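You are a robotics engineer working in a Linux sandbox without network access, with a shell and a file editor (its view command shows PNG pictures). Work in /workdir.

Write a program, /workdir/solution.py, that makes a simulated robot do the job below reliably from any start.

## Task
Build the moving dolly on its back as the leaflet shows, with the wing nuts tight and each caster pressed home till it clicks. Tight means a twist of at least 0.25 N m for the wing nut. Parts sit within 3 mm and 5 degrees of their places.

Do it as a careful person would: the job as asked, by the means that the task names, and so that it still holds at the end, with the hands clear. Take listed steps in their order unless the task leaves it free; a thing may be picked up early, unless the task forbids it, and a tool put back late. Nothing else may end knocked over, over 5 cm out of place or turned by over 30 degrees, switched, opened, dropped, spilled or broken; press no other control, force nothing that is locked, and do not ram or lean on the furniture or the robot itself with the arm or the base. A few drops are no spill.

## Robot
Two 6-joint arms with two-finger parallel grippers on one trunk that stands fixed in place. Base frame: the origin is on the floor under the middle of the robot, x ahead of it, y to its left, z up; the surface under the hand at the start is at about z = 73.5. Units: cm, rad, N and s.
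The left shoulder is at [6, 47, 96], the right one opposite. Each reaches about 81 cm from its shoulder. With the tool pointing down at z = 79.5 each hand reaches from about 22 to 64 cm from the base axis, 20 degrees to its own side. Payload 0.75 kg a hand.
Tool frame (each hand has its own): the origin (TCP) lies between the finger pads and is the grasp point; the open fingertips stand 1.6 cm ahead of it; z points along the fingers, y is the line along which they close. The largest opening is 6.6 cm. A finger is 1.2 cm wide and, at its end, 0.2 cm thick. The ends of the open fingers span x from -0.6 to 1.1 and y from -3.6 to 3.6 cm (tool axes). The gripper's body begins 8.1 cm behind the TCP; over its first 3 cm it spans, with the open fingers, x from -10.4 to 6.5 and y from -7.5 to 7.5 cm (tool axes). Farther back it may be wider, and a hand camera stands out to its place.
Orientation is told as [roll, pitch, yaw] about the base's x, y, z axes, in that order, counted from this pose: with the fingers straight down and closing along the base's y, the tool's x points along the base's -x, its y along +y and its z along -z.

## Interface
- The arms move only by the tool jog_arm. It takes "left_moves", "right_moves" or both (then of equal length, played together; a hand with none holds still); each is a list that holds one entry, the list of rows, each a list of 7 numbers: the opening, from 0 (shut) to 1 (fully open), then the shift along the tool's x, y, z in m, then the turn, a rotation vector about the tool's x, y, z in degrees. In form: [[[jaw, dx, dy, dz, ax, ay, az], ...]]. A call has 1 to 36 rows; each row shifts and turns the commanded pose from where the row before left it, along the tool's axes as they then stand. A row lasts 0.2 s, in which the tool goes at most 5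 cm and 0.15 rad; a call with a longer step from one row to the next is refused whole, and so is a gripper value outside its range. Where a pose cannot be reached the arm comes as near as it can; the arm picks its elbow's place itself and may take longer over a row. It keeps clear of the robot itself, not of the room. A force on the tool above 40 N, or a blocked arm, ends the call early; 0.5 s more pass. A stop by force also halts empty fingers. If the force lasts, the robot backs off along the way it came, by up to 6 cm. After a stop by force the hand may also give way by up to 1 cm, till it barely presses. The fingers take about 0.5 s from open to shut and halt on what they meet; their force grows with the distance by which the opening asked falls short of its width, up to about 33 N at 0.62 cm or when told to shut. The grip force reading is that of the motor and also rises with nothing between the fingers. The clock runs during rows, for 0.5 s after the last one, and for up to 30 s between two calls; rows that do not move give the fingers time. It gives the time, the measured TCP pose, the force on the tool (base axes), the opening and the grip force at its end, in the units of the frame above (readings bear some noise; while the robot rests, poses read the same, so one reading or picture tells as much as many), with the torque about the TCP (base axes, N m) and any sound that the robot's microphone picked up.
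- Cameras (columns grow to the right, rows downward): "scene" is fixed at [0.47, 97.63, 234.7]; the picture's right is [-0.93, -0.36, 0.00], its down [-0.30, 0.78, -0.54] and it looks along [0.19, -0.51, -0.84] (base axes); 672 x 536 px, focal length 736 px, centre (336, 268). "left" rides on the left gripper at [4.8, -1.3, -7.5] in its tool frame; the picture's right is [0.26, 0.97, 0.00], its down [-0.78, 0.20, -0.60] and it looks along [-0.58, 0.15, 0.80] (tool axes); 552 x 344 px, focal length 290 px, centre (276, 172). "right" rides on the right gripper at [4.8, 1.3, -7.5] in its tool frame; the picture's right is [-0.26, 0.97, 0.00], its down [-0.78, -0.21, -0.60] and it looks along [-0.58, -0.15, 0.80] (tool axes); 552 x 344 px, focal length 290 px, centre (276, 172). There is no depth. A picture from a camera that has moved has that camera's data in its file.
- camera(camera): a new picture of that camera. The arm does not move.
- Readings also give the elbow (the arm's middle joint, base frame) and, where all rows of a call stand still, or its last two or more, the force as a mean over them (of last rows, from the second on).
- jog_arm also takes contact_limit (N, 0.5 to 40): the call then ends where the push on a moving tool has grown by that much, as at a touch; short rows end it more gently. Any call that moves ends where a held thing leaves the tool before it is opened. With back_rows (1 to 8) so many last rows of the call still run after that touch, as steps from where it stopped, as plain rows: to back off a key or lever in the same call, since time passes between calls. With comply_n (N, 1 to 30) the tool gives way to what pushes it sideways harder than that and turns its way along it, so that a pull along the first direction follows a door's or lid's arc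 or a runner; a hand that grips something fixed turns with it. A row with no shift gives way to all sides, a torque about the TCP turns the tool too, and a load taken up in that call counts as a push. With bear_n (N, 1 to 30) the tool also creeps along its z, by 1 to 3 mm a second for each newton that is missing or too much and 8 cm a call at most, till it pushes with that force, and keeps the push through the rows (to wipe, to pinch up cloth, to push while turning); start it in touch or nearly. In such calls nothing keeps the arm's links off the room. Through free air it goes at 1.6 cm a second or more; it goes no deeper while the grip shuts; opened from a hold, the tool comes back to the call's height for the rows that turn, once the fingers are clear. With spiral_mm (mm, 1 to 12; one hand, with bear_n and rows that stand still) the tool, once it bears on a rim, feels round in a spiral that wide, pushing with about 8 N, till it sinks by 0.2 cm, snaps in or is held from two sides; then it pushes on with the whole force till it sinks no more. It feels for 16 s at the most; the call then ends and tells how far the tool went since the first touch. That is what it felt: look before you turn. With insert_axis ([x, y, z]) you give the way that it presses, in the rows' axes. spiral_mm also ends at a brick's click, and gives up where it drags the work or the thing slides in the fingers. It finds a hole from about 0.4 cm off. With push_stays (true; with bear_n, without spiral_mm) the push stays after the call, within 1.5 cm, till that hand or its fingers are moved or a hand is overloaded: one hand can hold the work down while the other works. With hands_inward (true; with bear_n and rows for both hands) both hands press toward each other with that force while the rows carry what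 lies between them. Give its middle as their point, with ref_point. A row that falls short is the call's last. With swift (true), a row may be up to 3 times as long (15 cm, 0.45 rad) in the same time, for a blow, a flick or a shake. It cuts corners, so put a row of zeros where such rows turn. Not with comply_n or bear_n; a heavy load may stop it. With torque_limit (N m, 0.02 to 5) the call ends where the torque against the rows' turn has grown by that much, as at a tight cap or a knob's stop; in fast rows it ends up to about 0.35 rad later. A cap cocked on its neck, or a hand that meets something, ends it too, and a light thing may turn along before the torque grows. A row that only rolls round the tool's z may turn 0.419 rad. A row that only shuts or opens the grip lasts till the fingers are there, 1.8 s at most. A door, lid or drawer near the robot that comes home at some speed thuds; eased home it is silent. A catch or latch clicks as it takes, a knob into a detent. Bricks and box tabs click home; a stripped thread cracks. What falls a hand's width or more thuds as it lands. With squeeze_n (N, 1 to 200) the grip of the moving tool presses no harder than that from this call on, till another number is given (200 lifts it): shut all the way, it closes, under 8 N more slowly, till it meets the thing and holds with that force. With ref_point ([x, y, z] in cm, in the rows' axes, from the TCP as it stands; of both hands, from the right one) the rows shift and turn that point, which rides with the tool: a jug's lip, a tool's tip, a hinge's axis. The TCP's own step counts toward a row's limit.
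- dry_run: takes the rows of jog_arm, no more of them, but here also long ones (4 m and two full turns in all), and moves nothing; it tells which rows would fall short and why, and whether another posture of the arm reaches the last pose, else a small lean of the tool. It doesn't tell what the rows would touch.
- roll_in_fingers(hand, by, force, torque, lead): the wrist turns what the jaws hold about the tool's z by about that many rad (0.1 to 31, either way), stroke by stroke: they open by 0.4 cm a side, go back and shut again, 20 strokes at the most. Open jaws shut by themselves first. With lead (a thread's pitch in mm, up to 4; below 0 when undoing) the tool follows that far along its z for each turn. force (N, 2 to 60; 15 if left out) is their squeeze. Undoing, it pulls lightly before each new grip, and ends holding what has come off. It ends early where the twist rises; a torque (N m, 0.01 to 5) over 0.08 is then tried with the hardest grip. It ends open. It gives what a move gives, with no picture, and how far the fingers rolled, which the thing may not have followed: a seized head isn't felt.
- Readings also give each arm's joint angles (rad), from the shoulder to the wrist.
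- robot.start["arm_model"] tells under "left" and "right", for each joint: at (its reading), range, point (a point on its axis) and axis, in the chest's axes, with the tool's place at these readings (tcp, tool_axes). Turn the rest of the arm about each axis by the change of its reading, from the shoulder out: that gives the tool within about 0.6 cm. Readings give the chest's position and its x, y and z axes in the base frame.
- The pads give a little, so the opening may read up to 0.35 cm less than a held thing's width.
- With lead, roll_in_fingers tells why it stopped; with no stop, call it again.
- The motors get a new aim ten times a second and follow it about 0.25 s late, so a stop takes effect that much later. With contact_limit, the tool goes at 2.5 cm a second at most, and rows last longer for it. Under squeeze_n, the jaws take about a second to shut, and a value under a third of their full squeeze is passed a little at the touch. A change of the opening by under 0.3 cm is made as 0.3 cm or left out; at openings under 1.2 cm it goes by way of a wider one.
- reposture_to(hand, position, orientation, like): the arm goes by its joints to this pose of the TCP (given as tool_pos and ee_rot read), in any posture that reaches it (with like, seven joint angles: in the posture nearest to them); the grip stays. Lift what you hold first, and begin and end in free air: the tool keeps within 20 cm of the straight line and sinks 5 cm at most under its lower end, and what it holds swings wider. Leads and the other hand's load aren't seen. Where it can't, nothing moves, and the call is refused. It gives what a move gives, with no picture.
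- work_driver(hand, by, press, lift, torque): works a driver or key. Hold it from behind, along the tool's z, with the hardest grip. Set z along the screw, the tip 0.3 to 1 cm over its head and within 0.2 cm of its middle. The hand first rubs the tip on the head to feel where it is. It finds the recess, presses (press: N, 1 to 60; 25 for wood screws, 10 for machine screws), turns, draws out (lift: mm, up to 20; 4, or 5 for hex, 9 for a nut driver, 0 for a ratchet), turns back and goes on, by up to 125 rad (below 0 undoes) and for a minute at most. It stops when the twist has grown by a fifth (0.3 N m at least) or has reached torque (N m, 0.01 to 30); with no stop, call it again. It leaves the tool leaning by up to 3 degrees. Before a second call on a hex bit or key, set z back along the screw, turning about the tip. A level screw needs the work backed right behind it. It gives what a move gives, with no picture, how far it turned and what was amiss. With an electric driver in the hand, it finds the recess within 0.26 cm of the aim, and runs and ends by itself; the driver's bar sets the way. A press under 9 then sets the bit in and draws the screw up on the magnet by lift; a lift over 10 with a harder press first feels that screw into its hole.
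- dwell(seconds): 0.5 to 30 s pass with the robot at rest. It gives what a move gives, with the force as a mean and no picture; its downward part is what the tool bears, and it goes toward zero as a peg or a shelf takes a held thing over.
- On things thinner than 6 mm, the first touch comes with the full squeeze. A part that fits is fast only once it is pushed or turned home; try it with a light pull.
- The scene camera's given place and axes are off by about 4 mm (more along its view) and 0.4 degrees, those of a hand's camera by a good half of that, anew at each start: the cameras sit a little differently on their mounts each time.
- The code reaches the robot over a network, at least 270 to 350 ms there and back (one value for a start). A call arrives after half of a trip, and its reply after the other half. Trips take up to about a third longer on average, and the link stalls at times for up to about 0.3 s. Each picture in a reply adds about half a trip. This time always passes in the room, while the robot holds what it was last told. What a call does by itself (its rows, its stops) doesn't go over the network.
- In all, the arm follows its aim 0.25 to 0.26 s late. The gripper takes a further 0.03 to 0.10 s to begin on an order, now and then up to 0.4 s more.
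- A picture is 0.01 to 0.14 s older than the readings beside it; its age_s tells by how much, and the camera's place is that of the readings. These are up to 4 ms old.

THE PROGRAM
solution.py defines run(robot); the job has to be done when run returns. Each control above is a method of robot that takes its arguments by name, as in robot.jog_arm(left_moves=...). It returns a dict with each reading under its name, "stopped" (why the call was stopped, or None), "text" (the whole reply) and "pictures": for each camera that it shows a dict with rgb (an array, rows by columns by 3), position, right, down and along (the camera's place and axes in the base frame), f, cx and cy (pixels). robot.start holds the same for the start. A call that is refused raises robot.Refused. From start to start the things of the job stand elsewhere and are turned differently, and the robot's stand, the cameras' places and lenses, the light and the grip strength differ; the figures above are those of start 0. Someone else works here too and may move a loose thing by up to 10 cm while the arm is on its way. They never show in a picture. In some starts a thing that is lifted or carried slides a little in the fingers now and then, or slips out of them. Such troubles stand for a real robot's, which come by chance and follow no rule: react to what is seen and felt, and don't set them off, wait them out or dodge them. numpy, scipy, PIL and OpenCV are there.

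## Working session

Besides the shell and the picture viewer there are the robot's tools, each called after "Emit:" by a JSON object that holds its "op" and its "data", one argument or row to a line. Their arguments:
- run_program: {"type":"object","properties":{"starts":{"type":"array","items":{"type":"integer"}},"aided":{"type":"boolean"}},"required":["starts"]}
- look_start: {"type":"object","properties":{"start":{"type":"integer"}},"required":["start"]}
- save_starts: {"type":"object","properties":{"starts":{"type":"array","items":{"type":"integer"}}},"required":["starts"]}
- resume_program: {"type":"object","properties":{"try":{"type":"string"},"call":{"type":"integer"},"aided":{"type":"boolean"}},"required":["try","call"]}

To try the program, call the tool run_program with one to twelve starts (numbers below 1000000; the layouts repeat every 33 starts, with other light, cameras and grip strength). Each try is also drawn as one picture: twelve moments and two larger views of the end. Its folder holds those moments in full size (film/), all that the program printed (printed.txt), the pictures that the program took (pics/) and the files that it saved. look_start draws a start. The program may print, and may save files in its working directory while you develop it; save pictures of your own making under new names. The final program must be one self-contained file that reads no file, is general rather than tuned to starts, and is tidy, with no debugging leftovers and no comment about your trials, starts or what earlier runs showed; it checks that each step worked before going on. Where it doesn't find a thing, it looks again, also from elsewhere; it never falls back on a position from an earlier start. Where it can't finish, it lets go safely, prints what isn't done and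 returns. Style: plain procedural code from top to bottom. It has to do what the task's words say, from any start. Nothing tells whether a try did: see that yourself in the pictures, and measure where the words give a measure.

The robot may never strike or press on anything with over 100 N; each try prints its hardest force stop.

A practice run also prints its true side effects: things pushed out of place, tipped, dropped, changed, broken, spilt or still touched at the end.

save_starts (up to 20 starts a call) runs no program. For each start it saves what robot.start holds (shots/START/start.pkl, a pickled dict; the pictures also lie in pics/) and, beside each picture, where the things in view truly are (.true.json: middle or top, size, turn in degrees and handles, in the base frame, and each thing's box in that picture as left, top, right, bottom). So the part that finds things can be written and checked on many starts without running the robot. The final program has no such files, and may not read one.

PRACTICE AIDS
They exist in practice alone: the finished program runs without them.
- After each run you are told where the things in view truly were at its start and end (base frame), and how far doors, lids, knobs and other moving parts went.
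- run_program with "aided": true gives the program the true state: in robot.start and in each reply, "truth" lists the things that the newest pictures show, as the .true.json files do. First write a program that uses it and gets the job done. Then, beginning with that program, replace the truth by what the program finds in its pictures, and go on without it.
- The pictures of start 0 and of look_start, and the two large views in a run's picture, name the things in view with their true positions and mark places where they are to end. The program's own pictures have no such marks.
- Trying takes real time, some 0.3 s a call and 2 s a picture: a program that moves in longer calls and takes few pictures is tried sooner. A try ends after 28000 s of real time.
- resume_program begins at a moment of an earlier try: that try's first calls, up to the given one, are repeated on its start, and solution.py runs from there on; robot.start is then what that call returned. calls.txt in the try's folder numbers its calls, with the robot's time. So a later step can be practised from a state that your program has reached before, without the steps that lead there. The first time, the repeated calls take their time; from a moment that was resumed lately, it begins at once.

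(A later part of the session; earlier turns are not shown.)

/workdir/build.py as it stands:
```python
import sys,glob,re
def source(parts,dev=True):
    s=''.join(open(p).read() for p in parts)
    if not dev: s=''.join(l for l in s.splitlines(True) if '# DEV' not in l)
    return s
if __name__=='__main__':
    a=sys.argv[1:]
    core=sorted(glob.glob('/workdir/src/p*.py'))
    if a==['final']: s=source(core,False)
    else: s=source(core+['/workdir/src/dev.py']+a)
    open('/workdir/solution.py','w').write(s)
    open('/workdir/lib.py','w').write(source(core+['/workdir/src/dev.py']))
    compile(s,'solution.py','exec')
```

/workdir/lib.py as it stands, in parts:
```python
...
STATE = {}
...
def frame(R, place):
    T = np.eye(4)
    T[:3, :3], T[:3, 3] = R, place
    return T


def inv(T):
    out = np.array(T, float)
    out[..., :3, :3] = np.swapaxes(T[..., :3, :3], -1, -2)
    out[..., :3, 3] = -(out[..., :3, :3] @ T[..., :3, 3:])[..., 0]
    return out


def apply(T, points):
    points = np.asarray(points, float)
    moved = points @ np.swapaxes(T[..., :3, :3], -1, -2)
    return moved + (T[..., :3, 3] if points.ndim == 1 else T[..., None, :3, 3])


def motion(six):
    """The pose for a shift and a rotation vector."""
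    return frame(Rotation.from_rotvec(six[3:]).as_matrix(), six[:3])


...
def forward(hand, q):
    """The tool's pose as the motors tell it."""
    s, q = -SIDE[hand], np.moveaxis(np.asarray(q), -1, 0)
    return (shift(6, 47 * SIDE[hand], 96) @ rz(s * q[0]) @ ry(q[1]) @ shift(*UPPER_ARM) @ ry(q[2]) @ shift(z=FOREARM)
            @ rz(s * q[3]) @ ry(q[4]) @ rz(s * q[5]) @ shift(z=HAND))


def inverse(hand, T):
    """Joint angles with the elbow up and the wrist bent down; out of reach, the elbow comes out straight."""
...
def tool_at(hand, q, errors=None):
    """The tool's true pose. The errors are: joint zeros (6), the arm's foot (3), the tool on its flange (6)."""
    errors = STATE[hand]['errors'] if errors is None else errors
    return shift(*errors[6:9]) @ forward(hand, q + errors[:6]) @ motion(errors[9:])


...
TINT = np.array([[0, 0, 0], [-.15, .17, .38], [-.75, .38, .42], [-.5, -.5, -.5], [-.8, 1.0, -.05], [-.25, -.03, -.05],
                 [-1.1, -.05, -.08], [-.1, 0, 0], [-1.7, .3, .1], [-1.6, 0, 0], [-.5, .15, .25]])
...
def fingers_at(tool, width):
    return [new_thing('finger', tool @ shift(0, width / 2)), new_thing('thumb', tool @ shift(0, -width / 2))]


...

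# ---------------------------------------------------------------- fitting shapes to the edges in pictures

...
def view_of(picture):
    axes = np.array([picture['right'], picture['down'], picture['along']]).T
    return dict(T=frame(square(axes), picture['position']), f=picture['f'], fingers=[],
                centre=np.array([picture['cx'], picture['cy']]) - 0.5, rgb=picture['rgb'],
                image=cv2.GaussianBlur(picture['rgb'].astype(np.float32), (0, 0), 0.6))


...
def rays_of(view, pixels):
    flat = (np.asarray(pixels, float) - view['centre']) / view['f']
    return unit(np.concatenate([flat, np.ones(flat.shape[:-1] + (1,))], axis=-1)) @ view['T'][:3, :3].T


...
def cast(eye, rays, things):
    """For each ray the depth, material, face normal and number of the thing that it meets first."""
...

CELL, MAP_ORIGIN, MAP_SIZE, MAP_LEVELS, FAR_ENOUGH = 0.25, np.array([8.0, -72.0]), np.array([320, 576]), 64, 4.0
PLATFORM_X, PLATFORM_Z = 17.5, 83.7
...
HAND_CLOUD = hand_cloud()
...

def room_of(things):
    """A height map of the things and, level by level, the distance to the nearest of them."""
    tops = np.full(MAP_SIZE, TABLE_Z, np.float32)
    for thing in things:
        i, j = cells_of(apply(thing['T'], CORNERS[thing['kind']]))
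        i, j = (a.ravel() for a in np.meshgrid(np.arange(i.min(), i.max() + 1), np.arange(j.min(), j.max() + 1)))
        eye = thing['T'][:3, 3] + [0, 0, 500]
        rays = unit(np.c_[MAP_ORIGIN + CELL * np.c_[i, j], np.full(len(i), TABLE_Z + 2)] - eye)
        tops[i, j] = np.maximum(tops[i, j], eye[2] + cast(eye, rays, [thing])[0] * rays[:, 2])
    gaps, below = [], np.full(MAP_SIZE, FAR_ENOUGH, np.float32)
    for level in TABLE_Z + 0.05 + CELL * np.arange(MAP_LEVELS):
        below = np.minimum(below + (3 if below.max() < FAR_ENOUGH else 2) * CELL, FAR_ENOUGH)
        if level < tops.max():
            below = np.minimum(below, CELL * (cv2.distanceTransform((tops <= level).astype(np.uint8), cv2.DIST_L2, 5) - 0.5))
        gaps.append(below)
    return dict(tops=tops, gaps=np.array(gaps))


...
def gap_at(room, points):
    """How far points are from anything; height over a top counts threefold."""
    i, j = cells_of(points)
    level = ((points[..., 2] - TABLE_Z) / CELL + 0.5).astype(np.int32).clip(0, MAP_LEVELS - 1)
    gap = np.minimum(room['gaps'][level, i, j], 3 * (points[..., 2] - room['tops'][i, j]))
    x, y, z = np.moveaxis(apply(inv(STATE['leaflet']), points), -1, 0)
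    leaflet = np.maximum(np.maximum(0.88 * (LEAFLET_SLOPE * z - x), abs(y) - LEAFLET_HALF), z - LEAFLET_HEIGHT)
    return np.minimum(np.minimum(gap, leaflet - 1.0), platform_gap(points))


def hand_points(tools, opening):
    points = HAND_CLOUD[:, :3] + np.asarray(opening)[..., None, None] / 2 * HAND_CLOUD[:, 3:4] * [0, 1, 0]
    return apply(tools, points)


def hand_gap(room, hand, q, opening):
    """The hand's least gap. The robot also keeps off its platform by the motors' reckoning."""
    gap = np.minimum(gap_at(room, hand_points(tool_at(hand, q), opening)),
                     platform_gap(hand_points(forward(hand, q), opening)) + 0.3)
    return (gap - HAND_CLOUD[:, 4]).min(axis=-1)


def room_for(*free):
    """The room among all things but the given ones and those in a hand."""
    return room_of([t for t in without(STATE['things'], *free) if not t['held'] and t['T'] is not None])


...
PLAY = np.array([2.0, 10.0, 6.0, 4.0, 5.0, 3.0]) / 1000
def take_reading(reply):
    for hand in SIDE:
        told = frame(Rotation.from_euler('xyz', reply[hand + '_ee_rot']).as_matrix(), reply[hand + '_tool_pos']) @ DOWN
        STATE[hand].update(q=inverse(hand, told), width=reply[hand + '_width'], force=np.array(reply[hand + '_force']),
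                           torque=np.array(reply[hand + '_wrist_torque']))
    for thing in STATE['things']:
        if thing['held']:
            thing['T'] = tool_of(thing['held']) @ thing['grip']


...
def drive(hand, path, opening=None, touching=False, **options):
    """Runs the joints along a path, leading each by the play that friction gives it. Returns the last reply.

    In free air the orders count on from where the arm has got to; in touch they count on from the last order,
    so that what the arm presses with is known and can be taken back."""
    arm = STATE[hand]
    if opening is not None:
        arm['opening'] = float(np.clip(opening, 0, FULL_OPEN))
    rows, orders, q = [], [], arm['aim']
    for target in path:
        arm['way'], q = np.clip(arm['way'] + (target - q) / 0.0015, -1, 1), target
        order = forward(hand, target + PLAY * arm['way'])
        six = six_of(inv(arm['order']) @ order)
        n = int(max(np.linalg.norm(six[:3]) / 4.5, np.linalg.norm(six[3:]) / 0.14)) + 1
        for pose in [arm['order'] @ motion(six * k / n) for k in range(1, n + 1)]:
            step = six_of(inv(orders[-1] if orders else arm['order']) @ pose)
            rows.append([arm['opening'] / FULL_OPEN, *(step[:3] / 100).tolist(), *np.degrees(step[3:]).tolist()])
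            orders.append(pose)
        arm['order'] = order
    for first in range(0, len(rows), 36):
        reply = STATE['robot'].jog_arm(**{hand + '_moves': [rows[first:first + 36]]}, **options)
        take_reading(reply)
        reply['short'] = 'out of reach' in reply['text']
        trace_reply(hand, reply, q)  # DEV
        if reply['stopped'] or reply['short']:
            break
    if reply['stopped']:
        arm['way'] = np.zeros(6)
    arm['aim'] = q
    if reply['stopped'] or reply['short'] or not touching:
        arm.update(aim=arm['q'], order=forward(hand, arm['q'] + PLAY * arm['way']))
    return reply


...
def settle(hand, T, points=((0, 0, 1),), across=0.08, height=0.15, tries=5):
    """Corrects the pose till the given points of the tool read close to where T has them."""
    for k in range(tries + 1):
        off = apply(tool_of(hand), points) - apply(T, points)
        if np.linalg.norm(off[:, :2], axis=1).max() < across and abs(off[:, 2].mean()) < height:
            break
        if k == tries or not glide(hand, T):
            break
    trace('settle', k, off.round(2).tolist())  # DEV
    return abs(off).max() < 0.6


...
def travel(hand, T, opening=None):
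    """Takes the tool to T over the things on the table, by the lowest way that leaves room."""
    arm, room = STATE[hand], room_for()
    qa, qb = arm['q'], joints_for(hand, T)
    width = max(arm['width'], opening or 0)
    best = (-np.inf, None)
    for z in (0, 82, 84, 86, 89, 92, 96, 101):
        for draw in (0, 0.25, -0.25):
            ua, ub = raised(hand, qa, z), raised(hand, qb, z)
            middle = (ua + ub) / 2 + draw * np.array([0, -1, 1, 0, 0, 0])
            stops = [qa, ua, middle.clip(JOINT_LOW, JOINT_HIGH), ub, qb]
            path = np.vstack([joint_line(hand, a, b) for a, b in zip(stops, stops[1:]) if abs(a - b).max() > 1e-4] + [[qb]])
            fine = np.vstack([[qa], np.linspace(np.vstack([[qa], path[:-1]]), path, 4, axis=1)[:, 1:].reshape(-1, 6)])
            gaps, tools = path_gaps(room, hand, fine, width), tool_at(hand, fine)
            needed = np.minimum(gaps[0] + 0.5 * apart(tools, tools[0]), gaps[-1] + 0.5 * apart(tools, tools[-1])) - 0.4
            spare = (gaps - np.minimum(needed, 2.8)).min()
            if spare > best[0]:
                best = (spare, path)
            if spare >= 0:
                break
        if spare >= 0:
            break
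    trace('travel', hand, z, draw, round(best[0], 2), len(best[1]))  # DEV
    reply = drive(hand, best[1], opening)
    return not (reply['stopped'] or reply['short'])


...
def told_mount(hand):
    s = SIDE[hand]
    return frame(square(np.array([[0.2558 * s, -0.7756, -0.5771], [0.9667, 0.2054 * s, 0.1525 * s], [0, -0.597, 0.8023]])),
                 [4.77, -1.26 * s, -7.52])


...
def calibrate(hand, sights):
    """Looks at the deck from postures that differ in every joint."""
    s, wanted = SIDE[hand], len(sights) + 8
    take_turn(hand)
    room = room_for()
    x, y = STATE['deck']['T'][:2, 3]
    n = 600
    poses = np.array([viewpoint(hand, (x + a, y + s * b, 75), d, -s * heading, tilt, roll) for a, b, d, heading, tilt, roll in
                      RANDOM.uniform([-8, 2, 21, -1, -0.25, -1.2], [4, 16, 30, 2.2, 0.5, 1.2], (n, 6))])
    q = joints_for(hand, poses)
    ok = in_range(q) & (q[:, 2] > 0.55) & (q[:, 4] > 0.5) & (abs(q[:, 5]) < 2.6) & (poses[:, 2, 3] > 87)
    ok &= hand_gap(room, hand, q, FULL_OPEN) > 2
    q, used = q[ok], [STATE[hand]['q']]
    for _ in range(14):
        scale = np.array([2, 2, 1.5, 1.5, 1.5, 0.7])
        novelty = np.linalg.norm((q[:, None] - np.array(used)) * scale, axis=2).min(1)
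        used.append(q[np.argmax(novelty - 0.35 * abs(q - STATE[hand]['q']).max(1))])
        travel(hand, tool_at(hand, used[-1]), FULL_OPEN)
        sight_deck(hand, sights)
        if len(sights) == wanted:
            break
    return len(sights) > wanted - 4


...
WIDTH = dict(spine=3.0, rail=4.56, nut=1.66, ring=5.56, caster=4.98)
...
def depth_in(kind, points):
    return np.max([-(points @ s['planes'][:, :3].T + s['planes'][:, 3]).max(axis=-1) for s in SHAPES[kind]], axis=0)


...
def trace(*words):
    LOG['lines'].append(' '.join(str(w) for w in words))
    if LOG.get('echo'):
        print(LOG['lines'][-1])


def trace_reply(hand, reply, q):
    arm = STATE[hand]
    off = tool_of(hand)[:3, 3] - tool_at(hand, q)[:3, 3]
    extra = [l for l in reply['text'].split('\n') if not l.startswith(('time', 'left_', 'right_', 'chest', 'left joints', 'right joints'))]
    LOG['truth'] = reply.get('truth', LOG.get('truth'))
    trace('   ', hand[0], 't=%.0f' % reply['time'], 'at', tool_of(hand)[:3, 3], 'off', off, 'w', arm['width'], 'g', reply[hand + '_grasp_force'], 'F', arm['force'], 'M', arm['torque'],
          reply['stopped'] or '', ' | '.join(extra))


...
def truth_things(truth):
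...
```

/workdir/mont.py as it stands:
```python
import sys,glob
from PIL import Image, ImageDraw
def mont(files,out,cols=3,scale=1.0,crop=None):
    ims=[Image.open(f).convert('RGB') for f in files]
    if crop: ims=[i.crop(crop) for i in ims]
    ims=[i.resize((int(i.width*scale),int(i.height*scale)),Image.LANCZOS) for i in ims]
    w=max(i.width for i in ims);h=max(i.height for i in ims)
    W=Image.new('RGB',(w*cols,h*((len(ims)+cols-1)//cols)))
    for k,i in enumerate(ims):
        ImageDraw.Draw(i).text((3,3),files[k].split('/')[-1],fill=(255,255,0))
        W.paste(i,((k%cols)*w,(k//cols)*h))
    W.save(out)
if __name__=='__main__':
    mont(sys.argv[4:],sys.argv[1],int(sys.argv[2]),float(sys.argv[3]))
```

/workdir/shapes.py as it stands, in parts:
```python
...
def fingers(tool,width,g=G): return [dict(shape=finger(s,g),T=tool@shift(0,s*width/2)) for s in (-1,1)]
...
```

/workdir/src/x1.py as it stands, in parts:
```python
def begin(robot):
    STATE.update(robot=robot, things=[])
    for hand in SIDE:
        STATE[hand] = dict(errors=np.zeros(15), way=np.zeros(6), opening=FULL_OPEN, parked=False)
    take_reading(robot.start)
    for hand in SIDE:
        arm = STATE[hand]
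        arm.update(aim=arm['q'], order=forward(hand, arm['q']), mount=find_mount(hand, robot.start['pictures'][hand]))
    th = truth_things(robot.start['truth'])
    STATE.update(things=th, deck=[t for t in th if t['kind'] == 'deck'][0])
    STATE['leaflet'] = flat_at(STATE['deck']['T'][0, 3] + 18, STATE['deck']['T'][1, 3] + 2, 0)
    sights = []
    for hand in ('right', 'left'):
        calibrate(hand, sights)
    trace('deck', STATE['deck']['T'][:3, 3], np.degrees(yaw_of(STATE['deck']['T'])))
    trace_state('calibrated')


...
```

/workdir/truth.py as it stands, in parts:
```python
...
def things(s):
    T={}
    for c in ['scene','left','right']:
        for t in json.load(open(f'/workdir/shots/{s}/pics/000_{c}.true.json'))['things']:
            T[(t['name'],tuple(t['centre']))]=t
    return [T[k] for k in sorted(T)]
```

Emit:
{"op": "run_program", "data": {
  "starts": [22,12],
  "aided": true
}}

```text
start 22: the program crashed; ended at 6 s after 1 calls; force stops 0; side effects: none; picture: runs/009_start22/film.png
truly, at the start (base frame, cm): dolly deck middle [49.6, 1.1, 76.1], turned -90.0 degrees; dolly spine middle [27.3, -0.7, 74.3], turned -89.0 degrees; dolly rail middle [48.6, 25.8, 75.7], turned -83.0 degrees; dolly rail middle [57.6, 42.2, 75.7], turned -62.0 degrees; bumper ring middle [41.8, -33.7, 74.2], turned -67.0 degrees; bumper ring middle [31.8, -29.8, 74.2], turned 22.0 degrees; bumper ring middle [51.6, -35.0, 74.2], turned -90.0 degrees; bumper ring middle [59.8, -34.7, 74.2], turned 62.0 degrees; wing nut middle [39.9, -25.1, 74.7], turned -56.0 degrees; stem caster middle [36.4, -42.0, 78.6], turned 90.0 degrees; stem caster middle [38.1, -54.2, 75.1], turned -145.0 degrees; wing nut middle [52.6, -28.2, 74.7],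 turned -99.0 degrees; stem caster middle [73.2, -49.1, 75.1], turned 119.0 degrees; wing nut middle [62.3, -26.8, 74.7], turned -142.0 degrees; stem caster middle [55.5, -54.0, 75.1], turned -152.0 degrees; caster stand middle [47.5, -43.0, 75.2], turned -90.0 degrees
truly, at the end (base frame, cm): dolly deck middle [49.6, 1.1, 76.1], turned -90.0 degrees; dolly spine middle [27.3, -0.7, 74.3], turned -89.0 degrees; dolly rail middle [48.6, 25.8, 75.7], turned -83.0 degrees; dolly rail middle [57.6, 42.2, 75.7], turned -62.0 degrees; bumper ring middle [41.8, -33.7, 74.2], turned -67.0 degrees; bumper ring middle [31.8, -29.8, 74.2], turned 22.0 degrees; bumper ring middle [51.6, -35.0, 74.2], turned -90.0 degrees; bumper ring middle [59.8, -34.7, 74.2], turned 62.0 degrees; wing nut middle [39.9, -25.1, 74.7], turned -56.0 degrees; stem caster middle [36.4, -42.0, 78.6], turned 90.0 degrees; stem caster middle [38.1, -54.2, 75.1], turned -145.0 degrees; wing nut middle [52.6, -28.2, 74.7], turned -99.0 degrees; stem caster middle [73.2, -49.1, 75.1], turned 119.0 degrees; wing nut middle [62.3, -26.8, 74.7], turned -142.0 degrees; stem caster middle [55.5, -54.0, 75.1], turned -152.0 degrees; caster stand middle [47.5, -43.0, 75.2], turned -90.0 degrees
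Traceback (most recent call last):
  File "solution.py", line 1191, in run
    begin(robot)
    ~~~~~^^^^^^^
  File "solution.py", line 1165, in begin
    calibrate(hand, sights)
    ~~~~~~~~~^^^^^^^^^^^^^^
  File "solution.py", line 812, in calibrate
    used.append(q[np.argmax(novelty - 0.35 * abs(q - STATE[hand]['q']).max(1))])
                  ~~~~~~~~~^^^^^^^^^^^^^^^^^^^^^^^^^^^^^^^^^^^^^^^^^^^^^^^^^^^
ValueError: attempt to get argmax of an empty sequence

start 12: the program crashed; ended at 5 s after 1 calls; force stops 0; side effects: none; picture: runs/009_start12/film.png
truly, at the start (base frame, cm): dolly deck middle [47.5, 4.7, 76.1], turned -85.0 degrees; dolly spine middle [29.7, 5.8, 74.3], turned -92.0 degrees; dolly rail middle [45.4, 34.5, 75.7], turned -84.0 degrees; dolly rail middle [46.4, 44.4, 75.7], turned 84.0 degrees; bumper ring middle [32.9, -30.0, 74.2], turned -95.0 degrees; bumper ring middle [41.5, -30.5, 74.2], turned -94.0 degrees; bumper ring middle [56.6, -29.2, 74.2], turned 180.0 degrees; bumper ring middle [73.2, -36.8, 74.2], turned 93.0 degrees; wing nut middle [26.4, -18.8, 74.7], turned -98.0 degrees; stem caster middle [53.6, -46.8, 75.1], turned 80.0 degrees; wing nut middle [66.0, -29.1, 74.7], turned 41.0 degrees; stem caster middle [35.7, -48.2, 75.1], turned -87.0 degrees; wing nut middle [55.7, -20.5, 74.7], turned -37.0 degrees; stem caster middle [42.1, -21.2, 75.1], turned -5.0 degrees; wing nut middle [73.7, -29.1, 74.7], turned 58.0 degrees; stem caster middle [50.4, -28.5, 75.1], turned -83.0 degrees
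truly, at the end (base frame, cm): dolly deck middle [47.5, 4.7, 76.1], turned -85.0 degrees; dolly spine middle [29.7, 5.8, 74.3], turned -92.0 degrees; dolly rail middle [45.4, 34.5, 75.7], turned -84.0 degrees; dolly rail middle [46.4, 44.4, 75.7], turned 84.0 degrees; bumper ring middle [32.9, -30.0, 74.2], turned -95.0 degrees; bumper ring middle [41.5, -30.5, 74.2], turned -94.0 degrees; bumper ring middle [56.6, -29.2, 74.2], turned 180.0 degrees; bumper ring middle [73.2, -36.8, 74.2], turned 93.0 degrees; wing nut middle [26.4, -18.8, 74.7], turned -98.0 degrees; stem caster middle [53.6, -46.8, 75.1], turned 80.0 degrees; wing nut middle [66.0, -29.1, 74.7], turned 41.0 degrees; stem caster middle [35.7, -48.2, 75.1], turned -87.0 degrees; wing nut middle [55.7, -20.5, 74.7], turned -37.0 degrees; stem caster middle [42.1, -21.2, 75.1], turned -5.0 degrees; wing nut middle [73.7, -29.1, 74.7], turned 58.0 degrees; stem caster middle [50.4, -28.5, 75.1], turned -83.0 degrees
Traceback (most recent call last):
  File "solution.py", line 1191, in run
    begin(robot)
    ~~~~~^^^^^^^
  File "solution.py", line 1165, in begin
    calibrate(hand, sights)
    ~~~~~~~~~^^^^^^^^^^^^^^
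  File "solution.py", line 812, in calibrate
    used.append(q[np.argmax(novelty - 0.35 * abs(q - STATE[hand]['q']).max(1))])
                  ~~~~~~~~~^^^^^^^^^^^^^^^^^^^^^^^^^^^^^^^^^^^^^^^^^^^^^^^^^^^
ValueError: attempt to get argmax of an empty sequence
```

```bash
cd /workdir && python3 - <<'E'
import re
def sub(f,a,b):
    s=open(f).read(); assert s.count(a)==1,(f,a,s.count(a)); open(f,'w').write(s.replace(a,b))
f='src/p4_room.py'
sub(f,"np.array([320, 576]), 64, 4.0","np.array([320, 576]), 72, 8.0")
sub(f,'''def room_of(things):
    """A height map of the things and, level by level, the distance to the nearest of them."""''','''def room_of(things, steep):
    """A height map of the things and, level by level, the distance to them; height counts steep times."""''')
sub(f,"below + (3 if below.max() < FAR_ENOUGH else 2) * CELL","below + steep * CELL")
sub(f,"return dict(tops=tops, gaps=np.array(gaps))","return dict(tops=tops, gaps=np.array(gaps), steep=steep)")
sub(f,'''"""How far points are from anything; height over a top counts threefold."""''','''"""How far points are from anything."""''')
sub(f,"3 * (points[..., 2] - room['tops'][i, j])","room['steep'] * (points[..., 2] - room['tops'][i, j])")
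sub(f,"gap = np.minimum(gap_at(room, hand_points(tool_at(hand, q), opening)),","gap = np.minimum(gap_at(room, hand_points(tool_at(hand, q), opening) - HAND_CLOUD[:, 4:] * [0, 0, 0.5]),")
sub(f,"def room_for(*free):","def room_for(*free, steep=3):")
sub(f,"and t['T'] is not None])","and t['T'] is not None], steep)")
sub('src/p5_moves.py',"arm, room = STATE[hand], room_for()","arm, room = STATE[hand], room_for(steep=1)")
sub('src/p5_moves.py',"np.minimum(needed, 2.8)","np.minimum(needed, 2.2)")
sub('src/p6_looks.py',"    room = room_for()\n    x, y","    room = room_for(steep=1)\n    x, y")
E
cat > sub.py <<'E'
def sub(f,a,b):
    f=f if '/' in f else __import__('glob').glob('/workdir/src/'+f+'*')[0]
    s=open(f).read(); assert s.count(a)==1,(f,a,s.count(a)); open(f,'w').write(s.replace(a,b))
E
cat > mock.py <<'E'
"""A crude stand-in for the robot: perfect joints, ray-cast pictures, things stick to shut fingers."""
import sys,runpy,pickle,os
import numpy as np, cv2
import lib as L
from scipy.spatial.transform import Rotation
from truth import things
class Robot:
    class Refused(Exception): pass
    def __init__(s,start):
        s.start=pickle.load(open(f'/workdir/shots/{start}/start.pkl','rb')); s.start['truth']=things(start)
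        s.things=L.truth_things(things(start)); s.t=0; s.calls=0; s.pics=0
        s.T={h:L.frame(Rotation.from_euler('xyz',s.start[h+'_ee_rot']).as_matrix(),s.start[h+'_tool_pos'])@L.DOWN for h in L.SIDE}
        s.w={h:6.6 for h in L.SIDE}; s.scene=dict(s.start['pictures']['scene'])
        s.start['pictures']={h:s.camera(h)['pictures'][h] for h in s.start['pictures']}
    def reply(s):
        r=dict(time=s.t,stopped=None,text='')
        for h in L.SIDE:
            r.update({h+'_tool_pos':s.T[h][:3,3].round(2).tolist(),h+'_ee_rot':Rotation.from_matrix((s.T[h]@L.DOWN)[:3,:3]).as_euler('xyz').round(3).tolist(),h+'_width':s.w[h],h+'_force':[0,0,0],h+'_wrist_torque':[0,0,0],h+'_grasp_force':0})
        return r
    def jog_arm(s,left_moves=None,right_moves=None,**kw):
        s.calls+=1
        for h,m in (('left',left_moves),('right',right_moves)):
            if not m: continue
            assert 1<=len(m[0])<=36
            for row in m[0]:
                six=np.r_[np.array(row[1:4])*100,np.radians(row[4:])]
                assert 0<=row[0]<=1 and np.linalg.norm(six[:3])<=5 and (np.linalg.norm(six[3:])<=.15 or (abs(six[:5]).max()<1e-9 and abs(six[5])<=.419)),row
                s.T[h]=s.T[h]@L.motion(six); s.t+=.2
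                held=[t for t in s.things if t['held']==h]
                if held and row[0]*6.6>L.WIDTH[held[0]['kind']]: held[0]['held']=None; held=[]
                if not held and row[0]*6.6<s.w[h]:
                    for t in s.things:
                        if t['kind'] in L.WIDTH and row[0]*6.6<L.WIDTH[t['kind']]<s.w[h] and L.depth_in(t['kind'],L.apply(L.inv(t['T'])@s.T[h],[(.3,y*L.WIDTH[t['kind']],1.14) for y in (-.4,.4)])).min()>-.1:
                            t.update(held=h,grip=L.inv(s.T[h])@t['T']); held=[t]; break
                s.w[h]=L.WIDTH[held[0]['kind']]-.1 if held else row[0]*6.6
                for t in held: t['T']=s.T[h]@t['grip']
        s.t+=.8
        return s.reply()
    def camera(s,camera):
        s.pics+=1
        if camera=='scene': p=dict(s.scene); shape=(536,672); extra=[]
        else:
            T=s.T[camera]@L.told_mount(camera); shape=(344,552); extra=L.fingers_at(s.T[camera],s.w[camera])
            p=dict(position=T[:3,3],right=T[:3,0],down=T[:3,1],along=T[:3,2],f=290.3,cx=276,cy=172)
        p['rgb']=np.zeros(shape+(3,),np.uint8); v=L.view_of(p)
        px=np.stack(np.meshgrid(np.arange(shape[1]),np.arange(shape[0])),-1).reshape(-1,2)
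        d,stuff,face,_=L.cast(v['T'][:3,3],L.rays_of(v,px),s.things+extra)
        t=L.TINT[stuff]; face[stuff==0]=[0,0,1]
        g=t[:,0]-(t[:,1]-t[:,2])/3+np.log(.7+.3*face[:,2].clip(0)+.1*face[:,0])
        im=185*np.exp(np.c_[g+t[:,1],g,g-t[:,2]]).reshape(shape+(3,))
        p['rgb']=(cv2.GaussianBlur(im,(0,0),.6)+np.random.normal(0,1.5,im.shape)).clip(0,255).astype(np.uint8)
        return dict(pictures={camera:p})
if __name__=='__main__':
    os.makedirs('/tmp/mock',exist_ok=True); os.system('rm -f /tmp/mock/*'); os.chdir('/tmp/mock')
    r=Robot(int(sys.argv[1])); runpy.run_path('/workdir/solution.py')['run'](r); print('calls',r.calls,'pics',r.pics,'time',r.t)
E
python3 build.py src/x1.py && time python3 mock.py 22 && grep -v '^    ' /tmp/mock/trace.txt | cut -c1-160 | sed -n '1,12p;48,100p'
```

```text
calls 122 pics 41 time 217.99999999999883
mount left [np.float64(1.0), np.float64(0.99)]
mount right [np.float64(0.99), np.float64(1.0)]
travel left 0 0 2.0 23
travel right 0 0 2.0 15
view 1 sight deck 0.98/162
errors [0.] [ 0.   -0.   -0.    0.   -0.    0.   -0.   -0.    0.04 -0.   -0.   -0.   -0.    0.    0.  ]
travel right 0 0 2.0 8
view 2 sight deck 0.98/224
errors [0.2 0.1] [ 0. -0.  0.  0.  0.  0.  0.  0. -0.  0. -0. -0. -0. -0.  0.]
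travel right 0 0 2.0 7
view 3 sight deck 0.99/230
errors [0.3 0.3 0.3] [-0.   -0.    0.   -0.   -0.   -0.    0.   -0.   -0.01  0.01 -0.   -0.    0.    0.   -0.  ]
view 15 sight deck 0.98/250
errors [0.5 0.2 0.3 0.3 0.5 0.3 0.2 0.3 0.3 0.5 0.4 0.3 0.3 0.3 0.4] [-0.    0.    0.    0.   -0.   -0.    0.   -0.01  0.03  0.01  0.   -0.01  0.   -0.    0.  ]
travel left 0 0 2.0 19
view 16 sight deck 1.00/133
errors [0.5 0.2 0.3 0.3 0.5 0.3 0.2 0.1 0.3 0.3 0.5 0.4 0.3 0.3 0.3 0.4] [-0.    0.    0.    0.   -0.   -0.    0.   -0.01  0.03  0.01  0.   -0.01  0.   -0.    0
deck [49.61  1.1  73.5 ] -90.00045150211545
STATE calibrated
PLAN spine [27.3 -0.7 74.3] left 6 2.8
travel left 0 0 0.4 11
view 17 refit spine 1.00/89
moved [-0.02  0.01 -0.01  0.   -0.    0.  ]
settle 2 [[0.07, -0.07, -0.68]]
view 18 refit spine 1.00/73
moved [-0.01 -0.    0.    0.   -0.    0.  ]
settle 0 [[0.01, 0.01, -0.0]]
view 19 grip spine 1.00/46
slid [0.007, -0.004, -0.003, -0.0, -0.003, 0.0]
seat costs [1.5 inf]
travel left 82 0.25 0.53 13
view 20 grip spine 1.00/45
slid [0.01, -0.001, -0.003, -0.001, -0.0, -0.0]
view 21 assembly deck 1.00/8
deck moved [-0.0, -0.011, 0.001, -0.0, 0.0, 0.001]
settle 5 [[0.02, 0.25, 0.81], [-0.01, 0.25, 0.82]]
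view 22 grip spine 1.00/45
slid [0.001, -0.0, -0.0, -0.0, -0.0, -0.0]
view 23 assembly deck 1.00/10
deck moved [0.0, -0.004, 0.002, -0.0, -0.0, -0.001]
settle 5 [[0.08, 0.37, 0.82], [0.17, 0.37, 0.72]]
lower 0.84 [0.385, -0.126, 0.079, -0.001, -0.006, -0.005]
lower 0 [0.354, -0.168, -0.812, -0.003, -0.005, -0.005]
lower -0.4 [0.385, -0.137, -1.171, -0.002, -0.006, -0.005]
view 24 refit spine 1.00/87
moved [-0.01  0.   -0.01  0.   -0.   -0.  ]
RESULT spine [0.371, -0.137, -1.181, -0.002, -0.007, -0.005]
STATE spine
PLAN rail [57.6 42.2 73.5] left 0 5.7
travel left 0 0.25 1.67 16
view 25 refit rail 1.00/144
moved [-0.    0.01 -0.02 -0.   -0.    0.  ]
settle 2 [[-0.24, -0.13, -0.4]]
view 26 refit rail 1.00/147
moved [-0.   -0.02  0.01  0.    0.   -0.  ]
settle 3 [[0.35, 0.12, 0.28]]
view 27 grip rail 1.00/132
slid [-0.012, 0.002, -0.004, 0.0, 0.001, -0.0]
travel left 0 0.25 0.38 20
settle 2 [[-0.17, -0.49, 0.33]]
view 28 refit rail 0.93/146
moved [ 0.11  0.72  0.12  0.02  0.   -0.01]
PLAN rail [29.39 -2.72 73.62] right 0 0.4
travel left 0 0 2.0 26
travel right 0 0 2.0 24
real	0m13.129s
user	0m19.846s
sys	0m1.471s
```

```bash
cd /workdir && python3 - <<'E'
from sub import sub
sub('p5',"order = forward(hand, target + PLAY * arm['way'])","order = forward(hand, target + arm['play'] * arm['way'])")
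sub('p5',"    rows, orders, q = [], [], arm['aim']\n","    rows, orders, q, before = [], [], arm['aim'], dict(arm)\n")
sub('p5',"""    if reply['stopped']:
        arm['way'] = np.zeros(6)
    arm['aim'] = q
""","""    if reply['stopped']:
        arm['way'] = np.zeros(6)
    elif not (touching or before['touching'] or reply['short']) and abs(q - before['aim']).max() < 0.15:
        learnt = arm['play'] + 0.12 * (arm['way'] - before['way']) * (q - arm['q']).clip(-2 * PLAY, 2 * PLAY)
        arm['play'] = learnt.clip(0.3 * PLAY, 2 * PLAY)
    arm.update(aim=q, touching=touching)
""")
sub('p5',"order=forward(hand, arm['q'] + PLAY * arm['way']))","order=forward(hand, arm['q'] + arm['play'] * arm['way']))")
sub('x1',"way=np.zeros(6),","way=np.zeros(6), play=PLAY, touching=False,")
sub('p5',"trace('settle', k, off.round(2).tolist())","trace('settle', k, off.round(2).tolist(), STATE[hand]['play'] * 1000)")
sub('./mock.py',"s.T[h]=s.T[h]@L.motion(six); s.t+=.2","s.C[h]=s.C[h]@L.motion(six); s.t+=.2; qc=L.inverse(h,s.C[h]); s.T[h]=L.forward(h,L.inverse(h,s.T[h]).clip(qc-L.PLAY*1.2,qc+L.PLAY*1.2))")
sub('./mock.py',"s.w={h:6.6 for h in L.SIDE};","s.w={h:6.6 for h in L.SIDE}; s.C=dict(s.T);")
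E
python3 build.py src/x1.py && time python3 mock.py 22 && grep settle /tmp/mock/trace.txt | cut -c1-160 | head -8; python3 mont.py v/m.png 4 0.6 /tmp/mock/f0{17,18,19,21,23,24,25,27,36,38,39,40}.jpg
```

```text
calls 78 pics 41 time 173.59999999999965
settle 0 [[-0.02, 0.01, 0.14]] [ 2.   10.98  6.54  4.    5.    3.39]
settle 0 [[-0.01, 0.0, -0.01]] [ 2.   10.98  6.54  4.    5.    3.39]
settle 0 [[0.0, 0.0, 0.01], [0.0, 0.0, 0.01]] [ 2.   11.53  6.54  4.41  5.29  3.6 ]
settle 0 [[0.01, -0.01, -0.01], [-0.0, -0.01, 0.0]] [ 2.   11.53  6.54  4.41  5.29  3.6 ]
settle 0 [[0.02, 0.01, 0.03]] [ 2.   11.82  6.83  4.44  5.79  3.64]
settle 0 [[-0.0, 0.01, 0.0]] [ 2.   11.82  6.83  4.44  5.79  3.68]
settle 0 [[-0.01, -0.01, 0.06]] [ 2.   12.05  6.72  4.41  5.51  3.67]
settle 0 [[0.03, 0.09, 0.06]] [ 2.   10.    6.51  4.    5.    3.  ]
real	0m13.354s
user	0m19.996s
sys	0m1.552s
```

Emit:
{"op": "run_program", "data": {
  "starts": [22,12],
  "aided": true
}}

```text
start 22: the program ran to its end; ended at 240 s after 135 calls; force stops 0; side effects: none; picture: runs/010_start22/film.png
truly, at the start (base frame, cm): dolly deck middle [49.6, 1.1, 76.1], turned -90.0 degrees; dolly spine middle [27.3, -0.7, 74.3], turned -89.0 degrees; dolly rail middle [48.6, 25.8, 75.7], turned -83.0 degrees; dolly rail middle [57.6, 42.2, 75.7], turned -62.0 degrees; bumper ring middle [41.8, -33.7, 74.2], turned -67.0 degrees; bumper ring middle [31.8, -29.8, 74.2], turned 22.0 degrees; bumper ring middle [51.6, -35.0, 74.2], turned -90.0 degrees; bumper ring middle [59.8, -34.7, 74.2], turned 62.0 degrees; wing nut middle [39.9, -25.1, 74.7], turned -56.0 degrees; stem caster middle [36.4, -42.0, 78.6], turned 90.0 degrees; stem caster middle [38.1, -54.2, 75.1], turned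 -145.0 degrees; wing nut middle [52.6, -28.2, 74.7], turned -99.0 degrees; stem caster middle [73.2, -49.1, 75.1], turned 119.0 degrees; wing nut middle [62.3, -26.8, 74.7], turned -142.0 degrees; stem caster middle [55.5, -54.0, 75.1], turned -152.0 degrees; caster stand middle [47.5, -43.0, 75.2], turned -90.0 degrees
truly, at the end (base frame, cm): dolly deck middle [50.2, 0.7, 76.1], turned -91.0 degrees; dolly spine middle [24.8, -0.5, 75.0], turned -90.0 degrees; dolly rail middle [49.9, 17.4, 81.0], turned -90.0 degrees; dolly rail middle [49.6, -15.0, 80.5], turned 90.0 degrees; bumper ring middle [41.8, -33.7, 74.2], turned -67.0 degrees; bumper ring middle [31.8, -29.8, 74.2], turned 22.0 degrees; bumper ring middle [59.8, -34.7, 74.2], turned 62.0 degrees; wing nut middle [39.9, -25.1, 74.7], turned -56.0 degrees; stem caster middle [36.4, -42.0, 78.6], turned 90.0 degrees; wing nut middle [45.3, -24.1, 74.7], turned -94.0 degrees; stem caster middle [38.1, -54.2, 75.1], turned -145.0 degrees; wing nut middle [52.6, -28.2, 74.7], turned -99.0 degrees; stem caster middle [73.2, -49.1, 75.1], turned 119.0 degrees; wing nut middle [62.3, -26.8, 74.7], turned -142.0 degrees; stem caster middle [55.5, -54.0, 75.1], turned -152.0 degrees; caster stand middle [47.5, -43.0, 75.2], turned -90.0 degrees

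start 12: the program ran to its end; ended at 242 s after 144 calls; force stops 0; side effects: none; picture: runs/010_start12/film.png
truly, at the start (base frame, cm): dolly deck middle [47.5, 4.7, 76.1], turned -85.0 degrees; dolly spine middle [29.7, 5.8, 74.3], turned -92.0 degrees; dolly rail middle [45.4, 34.5, 75.7], turned -84.0 degrees; dolly rail middle [46.4, 44.4, 75.7], turned 84.0 degrees; bumper ring middle [32.9, -30.0, 74.2], turned -95.0 degrees; bumper ring middle [41.5, -30.5, 74.2], turned -94.0 degrees; bumper ring middle [56.6, -29.2, 74.2], turned 180.0 degrees; bumper ring middle [73.2, -36.8, 74.2], turned 93.0 degrees; wing nut middle [26.4, -18.8, 74.7], turned -98.0 degrees; stem caster middle [53.6, -46.8, 75.1], turned 80.0 degrees; wing nut middle [66.0, -29.1, 74.7], turned 41.0 degrees; stem caster middle [35.7, -48.2, 75.1], turned -87.0 degrees; wing nut middle [55.7, -20.5, 74.7], turned -37.0 degrees; stem caster middle [42.1, -21.2, 75.1], turned -5.0 degrees; wing nut middle [73.7, -29.1, 74.7], turned 58.0 degrees; stem caster middle [50.4, -28.5, 75.1], turned -83.0 degrees
truly, at the end (base frame, cm): dolly deck middle [47.5, 4.7, 76.1], turned -85.0 degrees; dolly spine middle [47.5, 4.6, 76.1], turned 95.0 degrees; dolly rail middle [49.2, -11.9, 81.0], turned 95.0 degrees; dolly rail middle [46.3, 21.1, 77.5], turned 95.0 degrees; bumper ring middle [32.9, -30.0, 74.2], turned -95.0 degrees; bumper ring middle [41.5, -30.5, 74.2], turned -94.0 degrees; bumper ring middle [56.6, -29.2, 74.2], turned 180.0 degrees; bumper ring middle [73.2, -36.8, 74.2], turned 93.0 degrees; wing nut middle [26.4, -18.8, 74.7], turned -98.0 degrees; stem caster middle [53.6, -46.8, 75.1], turned 80.0 degrees; wing nut middle [66.0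, -29.1, 74.7], turned 41.0 degrees; stem caster middle [35.7, -48.2, 75.1], turned -87.0 degrees; wing nut middle [55.7, -20.5, 74.7], turned -37.0 degrees; stem caster middle [42.1, -21.2, 75.1], turned -5.0 degrees; wing nut middle [73.7, -29.1, 74.7], turned 58.0 degrees; stem caster middle [50.4, -28.5, 75.1], turned -83.0 degrees
```

```bash
cd /workdir && ls && wc -l src/*.py x1.py && cat src/p1_geometry.py src/p2_shapes.py
```

```text
base.py
build.py
lib.py
mock.py
mont.py
old
pics
runs
shapes.py
shots
solution.py
src
start0
sub.py
t_plan.py
truth.py
v
vis.py
   62 src/dev.py
  146 src/p1_geometry.py
  145 src/p2_shapes.py
  171 src/p3_vision.py
   88 src/p4_room.py
  146 src/p5_moves.py
  124 src/p6_looks.py
  139 src/p7_plans.py
  131 src/p8_skills.py
   55 src/x1.py
 1207 totalwc: x1.py: No such file or directory
```

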